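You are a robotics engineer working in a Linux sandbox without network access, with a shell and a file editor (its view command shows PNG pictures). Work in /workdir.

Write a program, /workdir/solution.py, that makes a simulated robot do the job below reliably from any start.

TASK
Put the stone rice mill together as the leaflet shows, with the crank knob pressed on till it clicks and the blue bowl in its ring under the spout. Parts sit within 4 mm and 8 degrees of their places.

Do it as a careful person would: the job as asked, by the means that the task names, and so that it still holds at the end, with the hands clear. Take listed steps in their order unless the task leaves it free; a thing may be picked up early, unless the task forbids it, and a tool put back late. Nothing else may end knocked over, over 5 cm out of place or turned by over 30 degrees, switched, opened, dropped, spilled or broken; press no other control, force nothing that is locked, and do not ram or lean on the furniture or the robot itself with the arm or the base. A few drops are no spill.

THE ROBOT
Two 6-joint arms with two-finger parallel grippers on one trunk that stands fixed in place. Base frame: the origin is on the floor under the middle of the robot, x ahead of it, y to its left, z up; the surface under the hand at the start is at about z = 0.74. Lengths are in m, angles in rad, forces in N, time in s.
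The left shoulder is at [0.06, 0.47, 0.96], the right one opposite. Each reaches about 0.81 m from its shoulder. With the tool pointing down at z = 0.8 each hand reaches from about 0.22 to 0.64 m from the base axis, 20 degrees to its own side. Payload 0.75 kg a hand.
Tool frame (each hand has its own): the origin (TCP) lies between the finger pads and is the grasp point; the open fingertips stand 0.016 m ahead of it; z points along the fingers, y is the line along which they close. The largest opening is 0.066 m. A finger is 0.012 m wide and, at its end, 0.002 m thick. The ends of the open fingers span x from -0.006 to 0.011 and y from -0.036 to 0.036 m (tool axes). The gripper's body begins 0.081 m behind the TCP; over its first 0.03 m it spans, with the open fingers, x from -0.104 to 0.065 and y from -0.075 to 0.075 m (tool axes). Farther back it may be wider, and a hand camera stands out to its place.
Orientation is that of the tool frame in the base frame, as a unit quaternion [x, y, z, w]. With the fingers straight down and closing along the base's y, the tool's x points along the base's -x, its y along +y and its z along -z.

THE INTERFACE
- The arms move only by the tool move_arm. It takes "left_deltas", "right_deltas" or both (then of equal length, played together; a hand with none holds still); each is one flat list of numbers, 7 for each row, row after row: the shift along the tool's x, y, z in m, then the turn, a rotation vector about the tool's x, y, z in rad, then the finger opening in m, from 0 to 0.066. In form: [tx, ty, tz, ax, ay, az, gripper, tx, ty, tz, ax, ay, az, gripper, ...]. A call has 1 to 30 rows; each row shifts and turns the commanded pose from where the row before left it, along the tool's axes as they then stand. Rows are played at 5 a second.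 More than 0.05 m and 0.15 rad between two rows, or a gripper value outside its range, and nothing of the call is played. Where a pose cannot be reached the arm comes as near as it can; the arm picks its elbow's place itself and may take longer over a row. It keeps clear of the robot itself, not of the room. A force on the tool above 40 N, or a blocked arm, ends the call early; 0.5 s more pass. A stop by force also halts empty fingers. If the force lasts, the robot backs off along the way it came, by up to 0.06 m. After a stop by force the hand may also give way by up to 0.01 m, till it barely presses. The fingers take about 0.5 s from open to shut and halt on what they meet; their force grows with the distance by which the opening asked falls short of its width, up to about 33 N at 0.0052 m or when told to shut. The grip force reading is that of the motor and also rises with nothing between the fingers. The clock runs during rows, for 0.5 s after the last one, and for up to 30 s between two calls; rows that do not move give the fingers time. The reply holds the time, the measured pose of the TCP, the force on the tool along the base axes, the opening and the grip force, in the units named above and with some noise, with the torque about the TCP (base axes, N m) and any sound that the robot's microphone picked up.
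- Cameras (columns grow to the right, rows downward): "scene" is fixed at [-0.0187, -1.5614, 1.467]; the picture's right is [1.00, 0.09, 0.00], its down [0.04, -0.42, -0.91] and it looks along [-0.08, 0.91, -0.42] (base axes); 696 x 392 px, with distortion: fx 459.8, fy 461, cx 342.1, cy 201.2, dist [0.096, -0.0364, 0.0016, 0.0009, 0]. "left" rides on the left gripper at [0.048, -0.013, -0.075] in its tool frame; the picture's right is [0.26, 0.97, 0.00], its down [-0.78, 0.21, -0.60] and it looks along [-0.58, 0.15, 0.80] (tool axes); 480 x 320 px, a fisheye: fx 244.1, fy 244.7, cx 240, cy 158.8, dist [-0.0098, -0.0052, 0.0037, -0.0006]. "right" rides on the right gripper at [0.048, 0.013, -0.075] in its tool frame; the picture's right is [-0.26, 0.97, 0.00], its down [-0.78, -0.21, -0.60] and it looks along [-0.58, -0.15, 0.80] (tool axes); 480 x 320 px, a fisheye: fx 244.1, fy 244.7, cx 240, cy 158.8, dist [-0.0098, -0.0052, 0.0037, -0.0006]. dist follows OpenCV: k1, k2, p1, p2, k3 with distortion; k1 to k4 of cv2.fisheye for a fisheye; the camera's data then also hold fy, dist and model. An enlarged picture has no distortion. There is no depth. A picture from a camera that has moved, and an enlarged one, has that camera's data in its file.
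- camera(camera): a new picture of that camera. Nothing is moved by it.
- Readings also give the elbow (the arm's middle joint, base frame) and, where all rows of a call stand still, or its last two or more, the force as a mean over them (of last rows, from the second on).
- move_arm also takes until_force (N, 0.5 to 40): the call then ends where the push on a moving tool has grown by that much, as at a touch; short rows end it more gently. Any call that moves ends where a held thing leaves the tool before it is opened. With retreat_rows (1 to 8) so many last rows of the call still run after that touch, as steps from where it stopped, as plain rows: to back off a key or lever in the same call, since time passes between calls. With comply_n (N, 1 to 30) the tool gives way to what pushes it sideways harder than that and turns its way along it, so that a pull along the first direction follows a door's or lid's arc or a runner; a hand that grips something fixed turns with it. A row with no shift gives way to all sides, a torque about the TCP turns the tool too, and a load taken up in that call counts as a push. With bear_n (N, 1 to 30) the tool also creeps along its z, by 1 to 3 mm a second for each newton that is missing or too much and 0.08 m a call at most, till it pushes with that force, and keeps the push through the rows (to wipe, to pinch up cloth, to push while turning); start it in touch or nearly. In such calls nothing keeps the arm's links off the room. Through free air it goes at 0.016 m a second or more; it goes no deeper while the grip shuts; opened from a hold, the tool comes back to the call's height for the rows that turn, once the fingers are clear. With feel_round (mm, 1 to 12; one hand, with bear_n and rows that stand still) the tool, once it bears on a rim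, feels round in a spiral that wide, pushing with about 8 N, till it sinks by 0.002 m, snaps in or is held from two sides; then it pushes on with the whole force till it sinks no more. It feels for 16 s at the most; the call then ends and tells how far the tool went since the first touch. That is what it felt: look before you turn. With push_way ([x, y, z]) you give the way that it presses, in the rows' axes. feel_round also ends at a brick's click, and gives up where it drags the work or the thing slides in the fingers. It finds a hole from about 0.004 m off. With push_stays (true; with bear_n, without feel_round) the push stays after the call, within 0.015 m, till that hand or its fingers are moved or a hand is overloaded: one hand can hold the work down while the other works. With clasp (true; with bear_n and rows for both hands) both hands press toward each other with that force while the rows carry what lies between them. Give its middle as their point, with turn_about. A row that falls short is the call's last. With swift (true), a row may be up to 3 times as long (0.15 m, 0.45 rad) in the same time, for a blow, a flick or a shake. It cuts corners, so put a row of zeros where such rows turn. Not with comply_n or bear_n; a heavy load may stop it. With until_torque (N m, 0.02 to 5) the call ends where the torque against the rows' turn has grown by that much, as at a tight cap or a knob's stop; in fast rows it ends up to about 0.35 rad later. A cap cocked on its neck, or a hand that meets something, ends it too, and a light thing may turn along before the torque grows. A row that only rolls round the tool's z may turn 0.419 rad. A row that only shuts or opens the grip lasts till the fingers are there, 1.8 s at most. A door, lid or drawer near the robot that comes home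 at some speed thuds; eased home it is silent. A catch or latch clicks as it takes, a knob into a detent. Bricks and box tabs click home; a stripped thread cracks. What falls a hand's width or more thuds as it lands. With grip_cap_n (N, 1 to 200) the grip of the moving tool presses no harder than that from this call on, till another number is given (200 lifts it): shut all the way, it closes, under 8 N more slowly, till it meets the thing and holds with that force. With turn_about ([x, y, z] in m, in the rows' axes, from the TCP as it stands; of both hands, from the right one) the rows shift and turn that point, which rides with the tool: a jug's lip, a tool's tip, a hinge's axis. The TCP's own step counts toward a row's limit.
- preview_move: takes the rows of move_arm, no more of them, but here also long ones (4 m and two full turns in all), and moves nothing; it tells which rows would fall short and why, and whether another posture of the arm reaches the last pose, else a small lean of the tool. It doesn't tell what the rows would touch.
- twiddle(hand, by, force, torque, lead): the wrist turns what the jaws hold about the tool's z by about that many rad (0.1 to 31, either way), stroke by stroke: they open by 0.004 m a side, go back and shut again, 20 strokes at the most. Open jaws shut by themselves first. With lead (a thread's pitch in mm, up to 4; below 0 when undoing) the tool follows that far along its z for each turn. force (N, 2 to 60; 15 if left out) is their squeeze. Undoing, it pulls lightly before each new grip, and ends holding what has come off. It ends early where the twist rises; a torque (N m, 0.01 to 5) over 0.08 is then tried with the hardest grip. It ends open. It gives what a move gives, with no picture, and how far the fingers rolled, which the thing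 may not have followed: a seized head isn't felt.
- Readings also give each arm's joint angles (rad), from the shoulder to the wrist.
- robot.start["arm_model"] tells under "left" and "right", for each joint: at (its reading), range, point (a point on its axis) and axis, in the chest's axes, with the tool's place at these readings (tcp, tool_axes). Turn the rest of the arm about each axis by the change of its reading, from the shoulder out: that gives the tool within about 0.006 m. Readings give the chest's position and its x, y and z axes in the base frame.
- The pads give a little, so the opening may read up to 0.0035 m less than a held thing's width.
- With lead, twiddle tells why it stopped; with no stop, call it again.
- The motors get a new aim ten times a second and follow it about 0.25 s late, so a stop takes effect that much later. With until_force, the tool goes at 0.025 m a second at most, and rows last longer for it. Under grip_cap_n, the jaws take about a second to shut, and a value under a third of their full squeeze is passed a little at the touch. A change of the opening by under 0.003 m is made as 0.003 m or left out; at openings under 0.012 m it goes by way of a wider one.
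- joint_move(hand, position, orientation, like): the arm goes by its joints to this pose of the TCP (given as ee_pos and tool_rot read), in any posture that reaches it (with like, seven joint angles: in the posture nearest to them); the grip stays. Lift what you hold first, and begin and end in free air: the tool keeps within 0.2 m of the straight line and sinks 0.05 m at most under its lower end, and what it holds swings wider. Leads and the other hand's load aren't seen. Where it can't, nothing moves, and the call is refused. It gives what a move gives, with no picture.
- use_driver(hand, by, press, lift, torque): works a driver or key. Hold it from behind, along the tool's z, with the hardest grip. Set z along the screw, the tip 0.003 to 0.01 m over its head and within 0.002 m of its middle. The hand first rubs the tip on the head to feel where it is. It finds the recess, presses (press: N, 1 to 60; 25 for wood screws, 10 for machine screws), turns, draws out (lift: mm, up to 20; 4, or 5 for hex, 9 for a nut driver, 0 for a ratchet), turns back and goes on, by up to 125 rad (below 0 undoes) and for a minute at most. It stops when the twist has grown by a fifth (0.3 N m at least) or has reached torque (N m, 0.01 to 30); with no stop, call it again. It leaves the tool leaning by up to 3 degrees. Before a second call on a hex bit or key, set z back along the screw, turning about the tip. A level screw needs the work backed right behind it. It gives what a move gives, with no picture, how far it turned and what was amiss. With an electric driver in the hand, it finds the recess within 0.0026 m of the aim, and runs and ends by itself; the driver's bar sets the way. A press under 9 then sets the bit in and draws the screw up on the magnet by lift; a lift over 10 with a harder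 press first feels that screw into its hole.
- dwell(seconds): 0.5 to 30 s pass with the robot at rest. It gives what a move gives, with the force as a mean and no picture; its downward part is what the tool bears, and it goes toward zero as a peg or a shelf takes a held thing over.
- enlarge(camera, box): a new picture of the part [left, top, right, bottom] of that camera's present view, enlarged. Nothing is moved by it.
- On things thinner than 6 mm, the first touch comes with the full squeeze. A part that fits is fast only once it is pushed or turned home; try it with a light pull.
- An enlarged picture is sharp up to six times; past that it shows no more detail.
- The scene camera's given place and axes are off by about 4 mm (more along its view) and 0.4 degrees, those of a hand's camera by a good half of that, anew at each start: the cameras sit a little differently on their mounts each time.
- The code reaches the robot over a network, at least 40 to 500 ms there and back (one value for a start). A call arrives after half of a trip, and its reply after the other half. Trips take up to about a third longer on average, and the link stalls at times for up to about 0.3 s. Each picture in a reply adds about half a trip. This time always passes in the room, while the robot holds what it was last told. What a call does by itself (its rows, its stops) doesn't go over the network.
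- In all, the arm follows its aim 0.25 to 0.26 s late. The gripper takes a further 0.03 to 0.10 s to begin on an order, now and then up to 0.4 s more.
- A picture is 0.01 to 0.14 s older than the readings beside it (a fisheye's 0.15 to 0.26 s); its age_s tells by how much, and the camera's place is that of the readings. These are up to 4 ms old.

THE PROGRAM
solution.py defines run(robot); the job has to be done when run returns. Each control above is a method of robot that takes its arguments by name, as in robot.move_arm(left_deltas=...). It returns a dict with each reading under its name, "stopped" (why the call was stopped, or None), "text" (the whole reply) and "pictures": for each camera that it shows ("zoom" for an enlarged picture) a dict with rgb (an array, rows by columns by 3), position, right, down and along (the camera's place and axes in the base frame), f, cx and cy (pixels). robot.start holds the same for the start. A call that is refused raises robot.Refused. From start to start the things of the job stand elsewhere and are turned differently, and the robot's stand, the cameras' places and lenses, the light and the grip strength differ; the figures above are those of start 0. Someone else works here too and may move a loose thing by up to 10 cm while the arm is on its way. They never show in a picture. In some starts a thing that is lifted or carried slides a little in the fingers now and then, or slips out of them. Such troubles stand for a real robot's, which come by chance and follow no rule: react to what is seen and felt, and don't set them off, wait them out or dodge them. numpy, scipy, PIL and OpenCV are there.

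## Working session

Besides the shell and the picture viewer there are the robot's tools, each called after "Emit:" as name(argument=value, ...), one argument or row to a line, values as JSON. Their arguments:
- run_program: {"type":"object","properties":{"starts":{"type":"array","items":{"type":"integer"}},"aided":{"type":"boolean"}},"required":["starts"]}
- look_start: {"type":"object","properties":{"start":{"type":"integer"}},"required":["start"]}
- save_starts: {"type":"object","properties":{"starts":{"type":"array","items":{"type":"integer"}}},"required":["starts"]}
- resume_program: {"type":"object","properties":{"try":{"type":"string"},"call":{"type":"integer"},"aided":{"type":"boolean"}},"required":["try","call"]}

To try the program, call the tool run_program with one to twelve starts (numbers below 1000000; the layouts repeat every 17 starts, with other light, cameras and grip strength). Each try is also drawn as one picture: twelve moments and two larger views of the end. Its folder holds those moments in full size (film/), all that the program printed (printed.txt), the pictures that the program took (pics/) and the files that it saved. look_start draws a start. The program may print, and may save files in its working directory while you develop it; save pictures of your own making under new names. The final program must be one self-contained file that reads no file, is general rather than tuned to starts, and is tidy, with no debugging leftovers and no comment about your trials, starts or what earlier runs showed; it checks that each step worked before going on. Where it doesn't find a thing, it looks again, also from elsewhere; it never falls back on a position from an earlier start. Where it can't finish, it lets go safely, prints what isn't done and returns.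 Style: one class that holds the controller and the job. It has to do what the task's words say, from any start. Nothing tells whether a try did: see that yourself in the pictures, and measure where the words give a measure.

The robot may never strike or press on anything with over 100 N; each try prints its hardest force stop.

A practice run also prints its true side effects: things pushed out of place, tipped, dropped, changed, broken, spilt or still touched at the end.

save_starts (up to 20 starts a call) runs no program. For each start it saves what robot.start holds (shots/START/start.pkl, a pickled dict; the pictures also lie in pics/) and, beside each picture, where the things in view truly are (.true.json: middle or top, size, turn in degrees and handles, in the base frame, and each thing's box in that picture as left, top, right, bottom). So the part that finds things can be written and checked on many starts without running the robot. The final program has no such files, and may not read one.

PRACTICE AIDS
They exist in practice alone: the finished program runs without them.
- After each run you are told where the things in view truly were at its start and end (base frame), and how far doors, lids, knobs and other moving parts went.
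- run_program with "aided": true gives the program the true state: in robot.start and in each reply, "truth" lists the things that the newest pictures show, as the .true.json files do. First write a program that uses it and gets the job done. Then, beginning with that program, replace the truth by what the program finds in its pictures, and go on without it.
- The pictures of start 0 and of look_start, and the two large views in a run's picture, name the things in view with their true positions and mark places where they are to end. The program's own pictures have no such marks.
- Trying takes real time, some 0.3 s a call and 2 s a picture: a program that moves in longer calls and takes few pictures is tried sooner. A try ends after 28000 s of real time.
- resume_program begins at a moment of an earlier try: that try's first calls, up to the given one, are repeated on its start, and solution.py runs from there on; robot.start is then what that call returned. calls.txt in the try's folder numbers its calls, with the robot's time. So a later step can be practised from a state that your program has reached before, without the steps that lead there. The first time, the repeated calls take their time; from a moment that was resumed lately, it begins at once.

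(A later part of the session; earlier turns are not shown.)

```bash
cd /workdir; ls; wc -l src/*.py hooks.py
```

```text
base_ctl.py
boards.pkl
dev.py
ed.py
exp1.py
exp2.py
exp3.py
exp4.py
exp5.py
exp6.py
exp7.py
exp8.py
fv.py
geo.py
hooks.py
kin0.py
labels.pkl
log.txt
mont.py
pics
runs
shapefit.py
shots
show_truth.py
solution.py
src
src_c3
start0
steps.py
t1.py
t10.py
t11.py
t12.py
t13.py
t14.py
t15.py
t16.py
t17.py
t18.py
t19.py
t2.py
t20.py
t21.py
t22.py
t3.py
t4.py
t5.py
t6.py
t7.py
t8.py
t9.py
truth_dev.py
vis0.py
  164 src/a_geometry.py
  225 src/b_shapes.py
  142 src/c_vision.py
  165 src/d_finding.py
  239 src/e_planning.py
  581 src/f_job.py
   98 hooks.py
 1614 total
```

```bash
cd /workdir; cat src/a_geometry.py src/b_shapes.py
```

```text
"""Puts the stone rice mill together with two arms and their hand cameras.

The cameras find every thing by fitting the outline of its known shape to the
edges in their pictures. The arms first calibrate themselves on the mill base.
Each part is then carried to its place, by way of the board where it has to
change hands or be stood up, lined up by both cameras and lowered by feel.
"""
from itertools import product
from types import SimpleNamespace as Record

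import cv2
import numpy as np
from scipy.optimize import least_squares, lsq_linear
from scipy.spatial import ConvexHull
from scipy.spatial.transform import Rotation

MM = 0.001
DEG = np.pi / 180
X, Y, Z = np.eye(3)


# ---------------------------------------------------------------- geometry

def norm(v):
    return np.linalg.norm(v, axis=-1)


def unit(v):
    return v / (norm(v)[..., None] + 1e-12)


def wrap(angle):
    return (angle + np.pi) % (2 * np.pi) - np.pi


def shift(offset):
    """Pose, or stack of poses, that only shifts."""
    offset = np.asarray(offset, float)
    T = np.zeros(offset.shape[:-1] + (4, 4)) + np.eye(4)
    T[..., :3, 3] = offset
    return T


def turn(vector):
    """Pose, or stack of poses, that only turns by a rotation vector."""
    vector = np.asarray(vector, float)
    T = shift(0 * vector)
    T[..., :3, :3] = Rotation.from_rotvec(vector.reshape(-1, 3)).as_matrix().reshape(vector.shape + (3,))
    return T


def spin(axis, angle):
    cross, angle = np.cross(np.eye(3), axis), np.asarray(angle, float)[..., None, None]
    T = np.zeros(angle.shape[:-2] + (4, 4)) + np.eye(4)
    T[..., :3, :3] += np.sin(angle) * cross + (1 - np.cos(angle)) * (cross @ cross)
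    return T


def twist(motion, pivot):
    """Pose that turns about the pivot by motion[:3] and shifts by motion[3:]."""
    return shift(pivot + motion[..., 3:]) @ turn(motion[..., :3]) @ shift(-pivot)


def gap(start, end):
    """The motion that twists one pose, about its origin, into another."""
    return np.concatenate([rotation_vector(end @ inverse(start)), origin(end) - origin(start)], -1)


def inverse(T):
    return np.linalg.inv(T)


def origin(T):
    return T[..., :3, 3]


def rotation_vector(T):
    return Rotation.from_matrix(T[..., :3, :3].reshape(-1, 3, 3)).as_rotvec().reshape(T.shape[:-2] + (3,))


def rotate(T, vectors):
    return vectors @ np.swapaxes(T[..., :3, :3], -1, -2)


def apply(T, points):
    points = np.asarray(points, float)
    return rotate(T, points) + (origin(T) if points.ndim == 1 else origin(T)[..., None, :])


def heading(vector):
    return np.arctan2(vector[..., 1], vector[..., 0])


def angle_between(a, b):
    return np.arctan2(norm(np.cross(a, b)), np.sum(a * b, axis=-1))


def turn_onto(a, b):
    """Shortest turn that brings direction a onto direction b."""
    return turn(unit(np.cross(a, b)) * angle_between(a, b)[..., None])


def changed(record, **fields):
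    return Record(**{**vars(record), **fields})


def grid(*axes):
    return np.stack(np.meshgrid(*axes, indexing='ij'), -1).reshape(-1, len(axes))


def span(reach, step):
    """Values about zero, at most one step apart, out to the reach on both sides."""
    return np.linspace(-reach, reach, 2 * int(np.ceil(reach / step)) + 1)


# -------------------------------------------------------------- kinematics

HANDS = ('left', 'right')
SHOULDER = {'left': np.array([0.06, 0.47, 0.96]), 'right': np.array([0.06, -0.47, 0.96])}
UPPER_ARM, FOREARM, HAND_LENGTH = np.array([0.0595, 0.0, 0.3]), 0.3, 0.1998
MOUNT = {'left': np.array([47.7, -12.55, -75]) * MM, 'right': np.array([47.7, 12.55, -75]) * MM}
JOINT_LOW = np.array([-2.5, -1.7, 0.45, -2.2, 0.25, -2.85])
JOINT_HIGH = np.array([2.5, 1.15, 2.9, 2.2, 2.05, 2.85])
STIFFNESS = np.array([100, 145, 200, 55, 55, 55])  # N m per rad


def other(hand):
    return 'left' if hand == 'right' else 'right'


def arm_frames(hand, q):
    """Poses of the elbow, the wrist and the tool at the joint angles q."""
    elbow = shift(SHOULDER[hand]) @ spin(Z, q[..., 0]) @ spin(Y, q[..., 1]) @ shift(UPPER_ARM)
    wrist = elbow @ spin(Y, q[..., 2]) @ shift(FOREARM * Z)
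    tool = wrist @ spin(Z, q[..., 3]) @ spin(Y, q[..., 4]) @ spin(Z, q[..., 5]) @ shift(HAND_LENGTH * Z)
    return elbow, wrist, tool


def forward(hand, q):
    return arm_frames(hand, q)[2]


def joints(hand, T):
    """Joint angles for the tool pose T; the arm is stretched out where T is too far."""
    wrist = origin(T) - HAND_LENGTH * T[..., :3, 2] - SHOULDER[hand]
    upper, crook = norm(UPPER_ARM), np.arctan2(UPPER_ARM[0], UPPER_ARM[2])
    bend = np.arccos(np.clip((norm(wrist) ** 2 - upper ** 2 - FOREARM ** 2) / (2 * upper * FOREARM), -1, 1))
    waist = heading(wrist)
    lean = (np.arctan2(norm(wrist[..., :2]), wrist[..., 2])
            - np.arctan2(FOREARM * np.sin(bend), upper + FOREARM * np.cos(bend)))
    M = spin(Y, -lean - bend) @ spin(Z, -waist) @ T
    return np.stack([waist, lean - crook, bend + crook, heading(M[..., :3, 2]),
                     np.arccos(np.clip(M[..., 2, 2], -1, 1)), np.arctan2(M[..., 2, 1], -M[..., 2, 0])], -1)


def jacobian(hand, q, point=np.zeros(3)):
    """For each joint, how its turning twists the tool about a point of the tool."""
    q = q[..., None, :]
    return gap(forward(hand, q) @ shift(point), forward(hand, q + 1e-6 * np.eye(6)) @ shift(point)) / 1e-6


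def joint_room(q):
    """How far the nearest joint is from the end of its working range."""
    return np.minimum(q - JOINT_LOW, JOINT_HIGH - q).min(-1)


# ------------------------------------------------------------------ shapes

def lathe(profile, x=0.0, y=0.0):
    """Round solid from its (radius, height) corners in mm, counter-clockwise."""
    corners = np.array(profile, float) * MM
    sides = np.roll(corners, -1, 0) - corners
    at = np.array([x, y, 0]) * MM
    middle = (corners[:, 1].min() + corners[:, 1].max()) / 2
    return Record(round=True, at=at, corners=corners, sides=sides, normals=unit(sides[:, ::-1] * [1, -1]),
                  middle=at + middle * Z, radius=norm(corners - [0, middle]).max())


def hull(corners):
    """Convex solid from its corners in mm."""
    corners = np.array(corners, float) * MM
    mesh = ConvexHull(corners)
    edges = [(*corners[np.intersect1d(mesh.simplices[a], mesh.simplices[b])], *mesh.equations[[a, b], :3])
             for a, row in enumerate(mesh.neighbors) for b in row
             if a < b and mesh.equations[a, :3] @ mesh.equations[b, :3] < 0.95]
    middle = (corners.min(0) + corners.max(0)) / 2
    return Record(round=False, planes=np.unique(mesh.equations.round(7), axis=0), edges=edges,
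                  faces=corners[mesh.simplices], middle=middle, radius=norm(corners - middle).max())


def block(xs, ys, zs):
    return hull(list(product(xs, ys, zs)))


def finger(side, opening):
    """One finger in the tool frame, as two stacked solids."""
    sections = [((-3.5, 7.5), 2, 16.5), ((-15, 25), 27, -45), ((-20, 30), 44, -81)]
    rings = [[(x, side * (opening / MM / 2 + 0.7 + y), z) for x in xs for y in (0, thick)] for xs, thick, z in sections]
    return [hull(rings[0] + rings[1]), hull(rings[1] + rings[2])]


def solid_rim(solid, eye, step):
    """Points, tangents and outward normals along the edges of a solid that face the eye."""
    pieces = []

    def add_line(start, end, normal):
        count = max(1, int(norm(end - start) / step))
        along = (np.arange(count)[:, None] + 0.5) / count
        pieces.append((start + along * (end - start), unit(end - start) + 0 * along, unit(normal) + 0 * along))

    if not solid.round:
        for start, end, a, b in solid.edges:
            if max(a @ (eye - start), b @ (eye - start)) > 0:
                add_line(start, end, a + b)
        return pieces
    eye = eye - solid.at
    reach, bearing = norm(eye[:2]) + 1e-9, heading(eye)
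    for i, (r, z) in enumerate(solid.corners):
        before, after = solid.normals[i - 1], solid.normals[i]
        if r > 0:
            count = max(12, int(2 * np.pi * r / step))
            angle = (np.arange(count) + 0.37 * i) * 2 * np.pi / count
            a, b = (n[0] * (reach * np.cos(angle - bearing) - r) + n[1] * (eye[2] - z) > 0 for n in (before, after))
            angle = angle[(a != b) | (a & b & (before @ after < 0.9))]
            out, mean = np.c_[np.cos(angle), np.sin(angle), 0 * angle], unit(before + after)
            pieces.append((solid.at + r * out + z * Z, out @ np.array([Y, -X, Z]), mean[0] * out + mean[1] * Z))
        grazing = (after[0] * r + after[1] * (z - eye[2])) / (after[0] * reach) if after[0] > 0.02 else 1
        if abs(grazing) < 1:
            for angle in bearing + np.arccos(grazing) * np.array([1, -1]):
                plane = np.array([[np.cos(angle), np.sin(angle), 0], Z])
                start = solid.at + solid.corners[i] @ plane
                add_line(start, start + solid.sides[i] @ plane, after @ plane)
    return pieces


def solid_hit(solid, starts, ways):
    """Least t > 0 at which each ray start + t * way meets the solid."""
    with np.errstate(all='ignore'):
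        if not solid.round:
            closing = ways @ solid.planes[:, :3].T + 1e-12
            t = -(starts @ solid.planes[:, :3].T + solid.planes[:, 3]) / closing
            enter, leave = np.where(closing < 0, t, 0).max(1), np.where(closing > 0, t, np.inf).min(1)
            return np.where(leave > np.maximum(enter, 0), np.maximum(enter, 0), np.inf)
        (r, z), (dr, dz) = solid.corners.T, solid.sides.T
        (px, py, pz), (wx, wy, wz) = (starts - solid.at).T[..., None], ways.T[..., None]
        flat, slope = abs(dz) < 1e-6, dr / dz
        level = r + slope * (pz - z)
        a, b = wx ** 2 + wy ** 2 - (slope * wz) ** 2, px * wx + py * wy - level * slope * wz
        root = np.sqrt(b ** 2 - a * (px ** 2 + py ** 2 - level ** 2))
        t = np.where(flat, (z - pz) / wz, np.array([-b - root, -b + root]) / a)
        along = np.where(flat, (np.hypot(px + t * wx, py + t * wy) - r) / dr, (pz + t * wz - z) / dz)
        return np.where((t > 0) & (along >= 0) & (along <= 1) & (2 * r + dr > 0), t, np.inf).min((0, 2))


def solid_distance(solid, points):
    """Distance of each point from the solid, below zero inside it."""
    if not solid.round:
        return (points @ solid.planes[:, :3].T + solid.planes[:, 3]).max(1)
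    local = points - solid.at
    r, z = norm(local[:, :2])[:, None] - solid.corners[:, 0], local[:, 2:] - solid.corners[:, 1]
    dr, dz = solid.sides.T
    along = np.clip((r * dr + z * dz) / (dr ** 2 + dz ** 2), 0, 1)
    crossings = ((z > 0) != (z > dz)) & ((z * dr - r * dz) * dz > 0)
    return np.hypot(r - along * dr, z - along * dz).min(1) * np.where(crossings.sum(1) % 2, -1, 1)


def hit(body, starts, ways):
    """Least t > 0 at which each ray start + t * way, in the base frame, meets the body."""
    back = inverse(body.pose)
    starts, ways = apply(back, starts + 0 * ways), rotate(back, ways)
    t = np.full(len(ways), np.inf)
    for solid in body.shape:
        near = norm(np.cross(solid.middle - starts, unit(ways))) < solid.radius
        if near.any():
            t[near] = np.minimum(t[near], solid_hit(solid, starts[near], ways[near]))
    return t


def distance(bodies, points, limit):
    """Distance of each point from the nearest of the bodies, up to the limit."""
    flat = points.reshape(-1, 3)
    least = np.full(len(flat), limit)
    for body in bodies:
        local = apply(inverse(body.pose), flat)
        for solid in body.shape:
            offset = local - solid.middle
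            near = np.flatnonzero(np.einsum('ij,ij->i', offset, offset) < (solid.radius + limit) ** 2)
            if len(near):
                least[near] = np.minimum(least[near], solid_distance(solid, local[near]))
    return least.reshape(points.shape[:-1])


def skin(shape, step):
    """Points spread over the surface of a shape."""
    points = []
    for solid in shape:
        if not solid.round:
            points += [np.linspace(a, b, int(norm(b - a) / step) + 2) for a, b, _, _ in solid.edges]
            for a, b, c in solid.faces:
                shares = grid(*(np.linspace(0, 1, int(norm(end - a) / step) + 2) for end in (b, c)))
                points.append(a + shares[shares.sum(1) <= 1] @ [b - a, c - a])
            continue
        for corner, side in zip(solid.corners, solid.sides):
            for r, z in corner + np.arange(0, 1, step / norm(side))[:, None] * side:
                angle = np.linspace(0, 2 * np.pi, max(8, int(2 * np.pi * r / step)), endpoint=False)
                points.append(solid.at + np.c_[r * np.cos(angle), r * np.sin(angle), z + 0 * angle])
    points = np.concatenate(points)
    return points[np.unique((points / step).round(), axis=0, return_index=True)[1]]


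# The mill's frame lies on the board under the pivot, with x toward the spout.
BASIN = lathe([(0, 71), (91, 71), (100, 79), (100, 111.5), (91, 111.5), (88, 98), (64, 98), (64, 112),
               (9.25, 112), (8.25, 111), (8.25, 88), (0, 88)])
MILL = [BASIN, block((-105, 220), (-75, 75), (0, 11)),
        lathe([(31, 11), (34, 11), (34, 15.5), (31, 15.5)], x=170),
        block((96, 137), (-22, 22), (84, 95)), block((96, 135), (13, 22), (95, 108)),
        block((96, 135), (-22, -13), (95, 108)),
        block((45, 66), (-68, 68), (11, 71)), block((-66, -45), (-68, 68), (11, 71))]
# The board's frame lies in the middle of its top, with x toward the end that has the three holders.
BOARD = [block((-420, 420), (-180, 180), (-12, 0))] + [
    lathe([(bore, 0), (radius, 0), (radius, height), (bore, height)], x, y)
    for x, y, bore, radius, height in ((350, 110, 13.5, 24, 12), (360, 0, 6.5, 17, 14), (270, -110, 9.2, 19, 12))]
LEAFLET = [hull([(x, y, z) for x in (-520, 70) for y, z in ((215, -12), (450, -12), (330, 280), (450, 280))])]
GRIPPER_BODY = [block((-104, 65), (-75, 75), (-111, -81)), block((-45, 85), (-50, 50), (-150, -111))]

# Each part's frame lies in the middle of its underside, with z up as it sits in the mill.
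SHAPES = {
    'peg': [lathe([(0, 0), (6.4, 0), (8, 1.6), (8, 44.4), (6.4, 46), (0, 46)])],
    'bush': [lathe([(9.3, 0), (12.85, 0), (12.85, 15.8), (11.8, 18), (9.3, 18), (8.35, 16.8), (8.35, 1.2)])],
    'stone': [lathe([(0, 18), (13, 18), (13, 0), (64, 0), (64, 38), (0, 38)]),
              hull([(x, side * y, z) for x, y in ((-50, 13), (95, 13), (99, 7)) for side in (1, -1) for z in (38, 60)]),
              lathe([(0, 60), (6.35, 60), (6.35, 60.05), (0, 60.05)], x=83),
              lathe([(0, 38), (13, 38), (13, 38.05), (0, 38.05)], y=38)],
    'pin': [lathe([(0, 0), (4.8, 0), (6, 1.2), (6, 22), (11.9, 22), (11.9, 27), (5.9, 27), (5.9, 91), (0, 91)])],
    'grip': [lathe([(7.35, 0), (13.4, 0), (13.4, 55), (7.35, 55), (6.6, 54), (6.6, 1)])],
    'knob': [lathe([(0, 10), (6.25, 10), (6.25, 0), (13.5, 0), (13.5, 16), (9, 21), (0, 21)])],
    'hopper': [lathe([(11.5, 0), (12.4, 0), (12.4, 16), (17.1, 16), (29.1, 56), (29.1, 66), (28, 66), (28, 56),
                      (16, 17), (11.5, 16.5)])],
    'bowl': [lathe([(0, 0), (25.5, 0), (31, 7), (36.3, 14), (41, 23), (43, 33), (45.1, 42.5), (42.4, 42.5), (40.2, 33),
                    (38.1, 23), (33, 15), (27, 9), (20, 6), (0, 5)])],
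}


def resting_pose(shape, tilt):
    """Pose of a shape that rests on z = 0 with its axis tilted, its middle over the origin."""
    r, z = shape[0].corners.T
    middle = apply(spin(Y, tilt), shape[0].middle)
    return shift([-middle[0], 0, -(z * np.cos(tilt) - r * np.sin(tilt)).min()]) @ spin(Y, tilt)


def holds(point, width, depths=(0, 6, 11), lean=0):
    """Ways to hold a part at a point (mm): from both sides, at any tilt about the closing line, deep or shallow."""
    side, tilt, depth = grid([1, -1] if any(point[:2]) else [1], np.arange(-175, 181, 5) * DEG, depths).T
    x, y, z = np.array(point) * MM
    anchor = shift(np.c_[x + 0 * side, y * side, z + 0 * side]) @ spin(X, -lean * DEG * side)
    facing = spin(Z, np.pi * (side < 0) * (y == 0))
    return Record(poses=anchor @ facing @ spin(Y, np.pi - tilt) @ shift(-2 * MM * X - np.outer(depth, Z) * MM),
                  costs=0.04 * (depth - depths[0]), width=width * MM)


def new_part(name, colours, tilts, grasps, parent, mouth, depth, either_way_up=False, weight=0.0, lead_in=(0, 0, 0)):
    """A part, with the colours that mark it, the tilts at which it can rest and the ways to hold it.

    It goes into or onto its parent at the mouth, a point in the parent's frame, by the depth (mm). It comes down
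    beside the mouth by the lead-in if something is overhead. A weight (N) is given where it bends the arm.
    """
    shape = SHAPES[name]
    turns = spin(Z, np.arange(0, 360, 15 if len(shape) == 1 else 360) * DEG)
    flipped = twist(np.r_[np.pi * Y, 0, 0, 0], shape[0].middle) @ turns
    return Record(name=name, shape=shape, colours=colours, grasps=grasps, either_way_up=either_way_up, weight=weight,
                  parent=parent, mouth=np.array(mouth) * MM, depth=depth * MM, lead_in=np.array(lead_in) * MM,
                  round=len(shape) == 1, rests=[resting_pose(shape, tilt * DEG) for tilt in tilts],
                  likenesses=np.concatenate([turns, flipped]) if either_way_up else turns,
                  radius=max(norm(solid.middle - shape[0].middle) + solid.radius for solid in shape),
                  skin=skin(shape, shape[0].radius / 5), pose=None, score=0.0, in_hand=None, seated=False)


def leaflet_parts():
    """The loose parts in the order of the leaflet."""
    return [new_part('peg', ['rosewood'], [0, 90], holds((0, 0, 38), 16, (0, 3, 6, 11)), 'mill', (0, 0, 112), 24, True),
            new_part('bush', ['bronze'], [0, 90, 180], holds((0, 0, 11), 25.7, (3, 6, 9)), 'peg', (0, 0, 46), 22),
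            new_part('stone', ['rosewood', 'grey'], [0], holds((3, 0, 54), 26, (3, 6, 9)), 'mill', (0, 0, 130), 18,
                     weight=12.5),
            new_part('pin', ['bamboo'], [0, 95.4], holds((0, 0, 50), 11.8), 'stone', (83, 0, 60), 22),
            new_part('grip', ['red'], [0, 90], holds((0, 0, 36), 26.8), 'pin', (0, 0, 91), 64, True),
            new_part('knob', ['rosewood'], [0, 90, 180], holds((0, 0, 9), 27, (4, 7, 10)), 'pin', (0, 0, 91), 9),
            new_part('hopper', ['grey'], [0, 73.5, 180], holds((0, 0, 61), 58.2, (-4, 0, 5)), 'stone', (0, 38, 38), 16),
            new_part('bowl', ['grey', 'blue'], [0], holds((0, 42.3, 36), 3, (6, 9), 12), 'mill', (170, 0, 15.5), 4,
                     lead_in=(25, 0, 0))]
```

```bash
cd /workdir; cat src/c_vision.py src/d_finding.py
```

```text
# ------------------------------------------------------------------ vision

def project(view, points):
    local = apply(inverse(view.pose), points)
    return view.centre + view.focal * local[..., :2] / np.maximum(local[..., 2:], 1e-3)


def rays(view, pixels):
    return rotate(view.pose, np.c_[(pixels - view.centre) / view.focal, np.ones(len(pixels))])


def in_picture(view, pixels, border=4):
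    return ((pixels > border) & (pixels < np.array(view.image.shape[1::-1]) - 1 - border)).all(-1)


def pixel_size(view, point):
    return norm(point - origin(view.pose)) / view.focal[0]


def middle_of(body):
    return apply(body.pose, body.shape[0].middle)


def outline(body, view, others=(), spacing=5.0):
    """Points and tangents of the body's edges that the view shows, some pixels apart."""
    eye = origin(view.pose)
    step = spacing * pixel_size(view, middle_of(body))
    pieces = [piece for solid in body.shape for piece in solid_rim(solid, apply(inverse(body.pose), eye), step)]
    points, tangents, normals = (rotate(body.pose, np.concatenate(column)) for column in zip(*pieces))
    points = points + origin(body.pose)
    lengths = np.cumsum(norm(np.cross(tangents, unit(points - eye))))  # thins out foreshortened edges
    seen = np.flatnonzero((np.diff(lengths.astype(int), prepend=0) > 0) & in_picture(view, project(view, points), -60))
    for blocker in (body, *others, *view.blockers):
        starts = points[seen] + 0.3 * MM * normals[seen]
        seen = seen[hit(blocker, starts, eye - starts) > 1]
    return points[seen], tangents[seen]


def edge_directions(view, blur):
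    """Picture of the edges' directions, as the cosine and sine of twice their angle."""
    if blur not in view.directions:
        log = np.log(view.image)
        dx, dy = cv2.Sobel(log, -1, 1, 0) / 8, cv2.Sobel(log, -1, 0, 1) / 8
        power = (dx ** 2 + dy ** 2).sum(2) + 0.03 ** 2
        field = np.dstack([(dy ** 2 - dx ** 2).sum(2) / power, -2 * (dx * dy).sum(2) / power])
        view.directions[blur] = cv2.GaussianBlur(field, (0, 0), blur) * (1 + blur) / 2
    return view.directions[blur]


def agreement(view, points, tangents, motions, blur):
    """For each motion, how well the moved outline runs along the picture's edges."""
    field, scores = edge_directions(view, blur), []
    for chunk in np.array_split(motions, 1 + len(motions) * len(points) // 200000):
        pixels = project(view, apply(chunk, points))
        dx, dy = np.moveaxis(unit(project(view, apply(chunk, points + 0.1 * MM * tangents)) - pixels), -1, 0)
        shown = in_picture(view, pixels)
        column, row = np.moveaxis(np.where(shown[..., None], pixels + 0.5, 0).astype(int), -1, 0)
        found = field[row, column]
        scores.append((shown * (found[..., 0] * (dx ** 2 - dy ** 2) + found[..., 1] * 2 * dx * dy)).sum(1))
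    return np.concatenate(scores)


def search(body, views, motions, others=(), blur=2.0):
    """Moves the body by the one of the motions that suits the views best; gives its score."""
    outlines = [outline(body, view, others, 8.0) for view in views]
    scores = sum(agreement(view, *line, motions, blur) for view, line in zip(views, outlines))
    body.pose = motions[scores.argmax()] @ body.pose
    return scores.max() / (20 + sum(len(points) for points, _ in outlines))


def nearby_edges(view, pixels, normals, reach):
    """Offsets and contrasts of the three strongest edges along each normal."""
    offsets = np.arange(-reach - 1, reach + 1.01, 0.5)
    lines = (pixels[:, None] + offsets[:, None] * normals[:, None]).astype(np.float32)
    aside = (normals[:, None, ::-1] * [1, -1]).astype(np.float32)
    colours = sum(cv2.remap(view.image, lines + gap * aside, None, cv2.INTER_LINEAR,
                            borderMode=cv2.BORDER_REPLICATE) for gap in (-1.5, 0, 1.5))
    slope = norm(colours[:, 2:] - colours[:, :-2])
    peaks = np.where((slope[:, 1:-1] > slope[:, :-2]) & (slope[:, 1:-1] >= slope[:, 2:]), slope[:, 1:-1], 0)
    line, best = np.arange(len(pixels))[:, None], np.argsort(-peaks, 1)[:, :3]
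    a, b, c = (slope[line, best + i] for i in range(3))
    return (offsets[best + 2] + 0.25 * np.clip((a - c) / (a - 2 * b + c - 1e-9), -1, 1),
            peaks[line, best] / colours[line, best + 2].mean(2))


def slack(turns, shifts, frame=np.eye(4)):
    """Columns of the likely errors of a pose: turns about, and shifts along, the frame's axes."""
    sizes = np.r_[turns * np.ones(3), shifts * np.ones(3)]
    return (np.kron(np.eye(2), frame[:3, :3]) * sizes)[:, sizes > 0]


def fit(loose, views, others=(), view_slack=slack(0.15 * DEG, 0.4 * MM)):
    """Fits bodies, given with their slack, to the edges in the views, which give a little too.

    Each body is left with its new pose, the share of its outline that lies on an edge
    (match), the number of outline points in view (seen) and the error left (doubt).
    """
    bodies = [body for body, _ in loose]
    views = [changed(view) for view in views]
    items = bodies + views
    bases = [basis for _, basis in loose] + [view_slack] * len(views)
    pivots = [middle_of(body) for body in bodies] + [origin(view.pose) for view in views]
    first = [item.pose for item in items]
    ends = np.cumsum([0] + [basis.shape[1] for basis in bases])
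    state = np.zeros(ends[-1])
    for reach, spread in ((8, 3.0), (5, 1.5), (3, 0.8), (3, 0.7)):
        rows, found, owners = [np.zeros((0, len(state)))], [np.zeros((2, 0, 3))], [np.zeros(0)]
        for (b, body), (v, view) in product(enumerate(bodies), enumerate(views, len(bodies))):
            points, tangents = outline(body, view, [*others, *(rest for rest in bodies if rest is not body)])
            shown = in_picture(view, project(view, points))
            if not shown.any():
                continue
            points, tangents = points[shown], tangents[shown]
            pixels = project(view, points)
            normals = unit(project(view, points + 0.1 * MM * tangents) - pixels)[:, ::-1] * [1, -1]
            pull = np.stack([((project(view, points + 1e-5 * axis) - pixels) * normals).sum(1) / 1e-5
                             for axis in (X, Y, Z)], 1)
            row = np.zeros((len(points), len(state)))
            for i, sign in ((b, 1), (v, -1)):
                row[:, ends[i]:ends[i + 1]] = sign * np.c_[np.cross(points - pivots[i], pull), pull] @ bases[i]
            rows.append(row)
            found.append(nearby_edges(view, pixels, normals, reach))
            owners.append(np.full(len(points), b))
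        rows, owners, (offsets, contrasts) = np.concatenate(rows), np.concatenate(owners), np.concatenate(found, 1)
        step = np.zeros(len(state))
        for _ in range(8):
            likely = np.minimum(contrasts / 0.08, 1) ** 2 * np.exp(-((offsets - (rows @ step)[:, None]) / spread) ** 2 / 2)
            total = likely.sum(1) + 1e-9
            weights = total / (total + 0.08)
            weighted = rows.T * weights / (2 * spread) ** 2
            information = weighted @ rows + np.eye(len(state))
            step = np.linalg.solve(information, weighted @ ((likely * offsets).sum(1) / total) - state)
        state += step
        for i, item in enumerate(items):
            item.pose = twist(bases[i] @ state[ends[i]:ends[i + 1]], pivots[i]) @ first[i]
    covariance = np.linalg.inv(information)
    for b, body in enumerate(bodies):
        body.seen = int((owners == b).sum())
        body.match = weights[owners == b].sum() / max(1, body.seen)
        body.doubt = bases[b] @ covariance[ends[b]:ends[b + 1], ends[b]:ends[b + 1]] @ bases[b].T


def sight_mill(view, guess, reach):
    """The mill base as one view shows it, when that camera may be turned by up to reach."""
    mill, eye = Record(shape=MILL, pose=guess), origin(view.pose)
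    along = unit(middle_of(mill) - eye)
    across = unit(np.cross(along, Z))
    axes = np.array([across, np.cross(along, across), along])
    for swing, step, roll, blur in ((reach, 0.012, reach / 2, 3.0), (0.02, 0.005, 0.025, 1.5)):
        options = grid(span(swing, step), span(swing, step), span(roll, 0.03), span(reach / 20, 0.008))
        search(mill, [view], twist(np.c_[options[:, :3] @ axes, np.outer(options[:, 3], along)], eye), blur=blur)
    for _ in range(2):
        fit([(mill, slack(3 * DEG, 10 * MM))], [view])
    return mill


def spot_mill(view, height):
    """The mill base anywhere on the table: first its round basin, then the way it is turned."""
    angles = np.linspace(0, 2 * np.pi, 48, endpoint=False)
    circle = np.c_[np.cos(angles), np.sin(angles), 0 * angles]
    points = np.concatenate([r * MM * circle + 112 * MM * Z for r in (100, 91, 64)])
    places = shift(grid(np.arange(0.25, 0.85, 0.006), np.arange(-0.55, 0.6, 0.006), height + span(0.025, 0.025)))
    places = places[in_picture(view, project(view, origin(places) + 0.11 * Z))]
    place = places[agreement(view, points, np.tile(np.cross(Z, circle), (3, 1)), places, 2.0).argmax()]
    turned = [Record(shape=MILL, pose=place @ spin(Z, yaw)) for yaw in np.arange(0, 360, 4) * DEG]
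    nudges = shift(grid(span(4 * MM, 4 * MM), span(4 * MM, 4 * MM), [0]))
    return sight_mill(view, max(turned, key=lambda mill: search(mill, [view], nudges, blur=3.0)).pose, 0.04)


def bed_colour(view, mill_in_camera):
    """Colour of the neutral grey bed stone, by which a camera's cast is taken out."""
    points = grid(span(0.04, 0.008), span(0.04, 0.008), [112 * MM])
    pixels = project(view, apply(view.pose @ mill_in_camera, points))
    column, row = pixels[in_picture(view, pixels)].astype(int).T
    return np.median(view.image[row, column], axis=0)


# Mean, spread and correlation of log(red / green) and log(green / blue), against the grey bed stone.
COLOURS = {'mat': (-0.22, 0.08, 0.045, 0.035, 0.0), 'board': (0.10, 0.19, 0.035, 0.045, 0.6),
           'grey': (0.0, 0.01, 0.035, 0.045, 0.6), 'blue': (-0.27, -0.24, 0.13, 0.11, 0.7),
           'rosewood': (0.33, 0.20, 0.075, 0.09, 0.8), 'bronze': (0.45, 0.72, 0.09, 0.18, 0.6),
           'red': (0.75, 0.15, 0.17, 0.1, 0.0), 'bamboo': (0.14, 0.43, 0.045, 0.085, 0.6)}


def coloured(view, names):
    """Mask of the pixels that have one of the colours."""
    if view.colours is None:
        log = np.log(cv2.GaussianBlur(view.image, (0, 0), 0.8) / view.white).astype(np.float32)
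        costs = []
        for mean_a, mean_b, spread_a, spread_b, link in COLOURS.values():
            a, b = (log[..., 0] - log[..., 1] - mean_a) / spread_a, (log[..., 1] - log[..., 2] - mean_b) / spread_b
            costs.append((a * a + b * b - 2 * link * a * b) / (1 - link ** 2) + 2 * np.log(spread_a * spread_b))
        view.colours = np.argmin(costs, axis=0)
    return np.isin(view.colours, [list(COLOURS).index(name) for name in names])


def spot_board(views, mill):
    """The board under the mill: the rectangle that holds the most wood and the least mat."""
    cell, cells = 4 * MM, np.arange(-175, 176)
    points = origin(mill.pose) + grid(cells, cells, [0]) * cell
    votes = np.zeros(len(points))
    for view in views:
        pixels = project(view, points)
        shown = np.flatnonzero(in_picture(view, pixels))
        column, row = (pixels[shown] + 0.5).astype(int).T
        votes[shown] += (1.0 * coloured(view, ['board']) - coloured(view, ['mat']))[row, column]
    votes = np.sign(votes).reshape(len(cells), -1).astype(np.float32)
    options = []
    for yaw in span(30, 1):
        turned = cv2.warpAffine(votes, cv2.getRotationMatrix2D((175, 175), -yaw, 1), votes.shape)
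        inside = cv2.boxFilter(turned, -1, (211, 91))[125:226, 125:226]
        place = (np.array([*np.unravel_index(inside.argmax(), inside.shape), 50]) - 50) * cell
        options.append((inside.max(), shift(origin(mill.pose)) @ spin(Z, yaw * DEG) @ shift(place) @ spin(Z, -np.pi / 2)))
    board = Record(shape=BOARD, pose=max(options, key=lambda option: option[0])[1])
    fit([(board, slack([0, 0, 1 * DEG], [4 * MM, 4 * MM, 0]))], views, [mill])
    return board


def silhouette(view, bodies):
    """Mask of the pixels whose ray meets one of the bodies."""
    height, width = view.image.shape[:2]
    ways = rays(view, grid(np.arange(1, height, 3), np.arange(1, width, 3))[:, ::-1])
    met = np.any([np.isfinite(hit(body, origin(view.pose), ways)) for body in bodies], axis=0)
    return cv2.resize(met.reshape(len(range(1, height, 3)), -1) * 1.0, (width, height)) > 0.5


def on_level(view, pixel, height):
    way = rays(view, np.array([pixel], float))[0]
    return origin(view.pose) + way * (height - view.pose[2, 3]) / min(way[2], -0.05)


def colour_spots(view, part, known, height):
    """Pixels at which the part's own colour stands out, the likeliest first."""
    hidden = cv2.dilate(silhouette(view, [*known, *view.blockers]) * 1.0, np.ones((7, 7))) > 0
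    mask = cv2.morphologyEx((coloured(view, part.colours[:1]) & ~hidden).astype(np.float32), cv2.MORPH_OPEN,
                            np.ones((2, 2)))
    size = 0.55 * part.shape[0].radius / pixel_size(view, on_level(view, np.array(mask.shape[::-1]) / 2, height))
    response = cv2.GaussianBlur(mask, (0, 0), size) - cv2.GaussianBlur(mask, (0, 0), 2 * size)
    peaks = (response >= cv2.dilate(response, np.ones((int(3 * size) | 1,) * 2))) & (response > 0.035)
    return np.argwhere(peaks)[np.argsort(-response[peaks]), ::-1]


def rate(body, view, others):
    """How well the view bears the body out at its pose: from 0 to about 1, by its edges and colours."""
    points, tangents = outline(body, view, others)
    whole = len(outline(body, changed(view, blockers=[]))[0])
    edges = agreement(view, points, tangents, np.eye(4)[None], 1.0)[0] / max(len(points), 0.75 * whole, 1)
    eye, middle = origin(view.pose), middle_of(body)
    pixels = project(view, middle) + grid(*[span(1.25, 0.04)] * 2) * body.radius / pixel_size(view, middle)
    pixels = pixels[in_picture(view, pixels, 0)]
    if not len(pixels):
        return 0.0
    ways = rays(view, pixels)
    own, rest = hit(body, eye, ways), np.min([hit(b, eye, ways) for b in (*others, *view.blockers)], axis=0)
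    column, row = (pixels + 0.5).astype(int).T
    marked, inside = coloured(view, body.colours)[row, column], own < rest
    filled = (marked & inside).sum() / max(inside.sum(), 0.6 * np.isfinite(own).sum(), 1)
    return edges * min(1.0, filled / (0.25 if body.name == 'hopper' else 0.75))


def rest_slack(body):
    """How far a part that rests on something may be off: one on its side may also lie aslant."""
    lying = abs(body.pose[2, 2]) < 0.7
    turns = [0, 4 * DEG, 5 * DEG] if lying else [0, 0, 0 if body.round else 5 * DEG]
    return slack(turns, [5 * MM, 5 * MM, (2 if lying else 0.7) * MM], spin(Z, heading(body.pose[:3, 2])))


def settle(body, views, others, reach):
    """Refines the pose of a resting part that is known to within reach."""
    size = pixel_size(views[-1], middle_of(body))
    turns = span(8 * DEG, 2 * size / body.radius) if rest_slack(body)[2].any() else [0]
    step = max(2 * size, reach / 12)
    search(body, views, twist(grid([0], [0], turns, span(reach, step), span(reach, step), [0]), middle_of(body)),
           others, blur=2.0 if step < 3 * size else 4.0)
    fit([(body, rest_slack(body))], views, others)
    body.score = np.mean([rate(body, view, others) for view in views])


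def supported(place, bodies):
    """Whether the place lies on a top face of one of the bodies."""
    below, above = distance(bodies, place + np.outer([-1 * MM, 6 * MM], Z), 0.01)
    return below < 3 * MM < above


def identify(part, view, point, others, levels):
    """The part's best resting pose near the ray through the point, on a top face at one of the levels."""
    pixel, guesses = project(view, point), {}
    for (kind, rest), level in product(enumerate(part.rests), levels):
        rise = apply(rest, part.shape[0].middle)[2]
        place = on_level(view, pixel, level + rise) - rise * Z
        if not supported(place, others):
            continue
        turned = abs(rest[2, 2]) < 0.7 or not part.round
        steps = span(0.9 * part.shape[0].radius, 5 * pixel_size(view, place))
        for yaw in np.arange(0, 180 if part.either_way_up else 360, 15) * DEG if turned else [0.0]:
            body = changed(part, pose=shift(place) @ spin(Z, yaw) @ rest)
            score = search(body, [view], shift(grid(steps, steps, [0])), blur=4.0)
            guesses.setdefault(kind, []).append((score, body))
    best = changed(part, score=0.0)
    for kind, scored in guesses.items():
        for _, body in sorted(scored, key=lambda guess: -guess[0])[:3]:
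            settle(body, [view], others, 8 * pixel_size(view, point))
            body.score *= 1.0 if kind == 0 else 0.9  # most parts stand upright
            best = max(best, body, key=lambda b: b.score)
    return best
```

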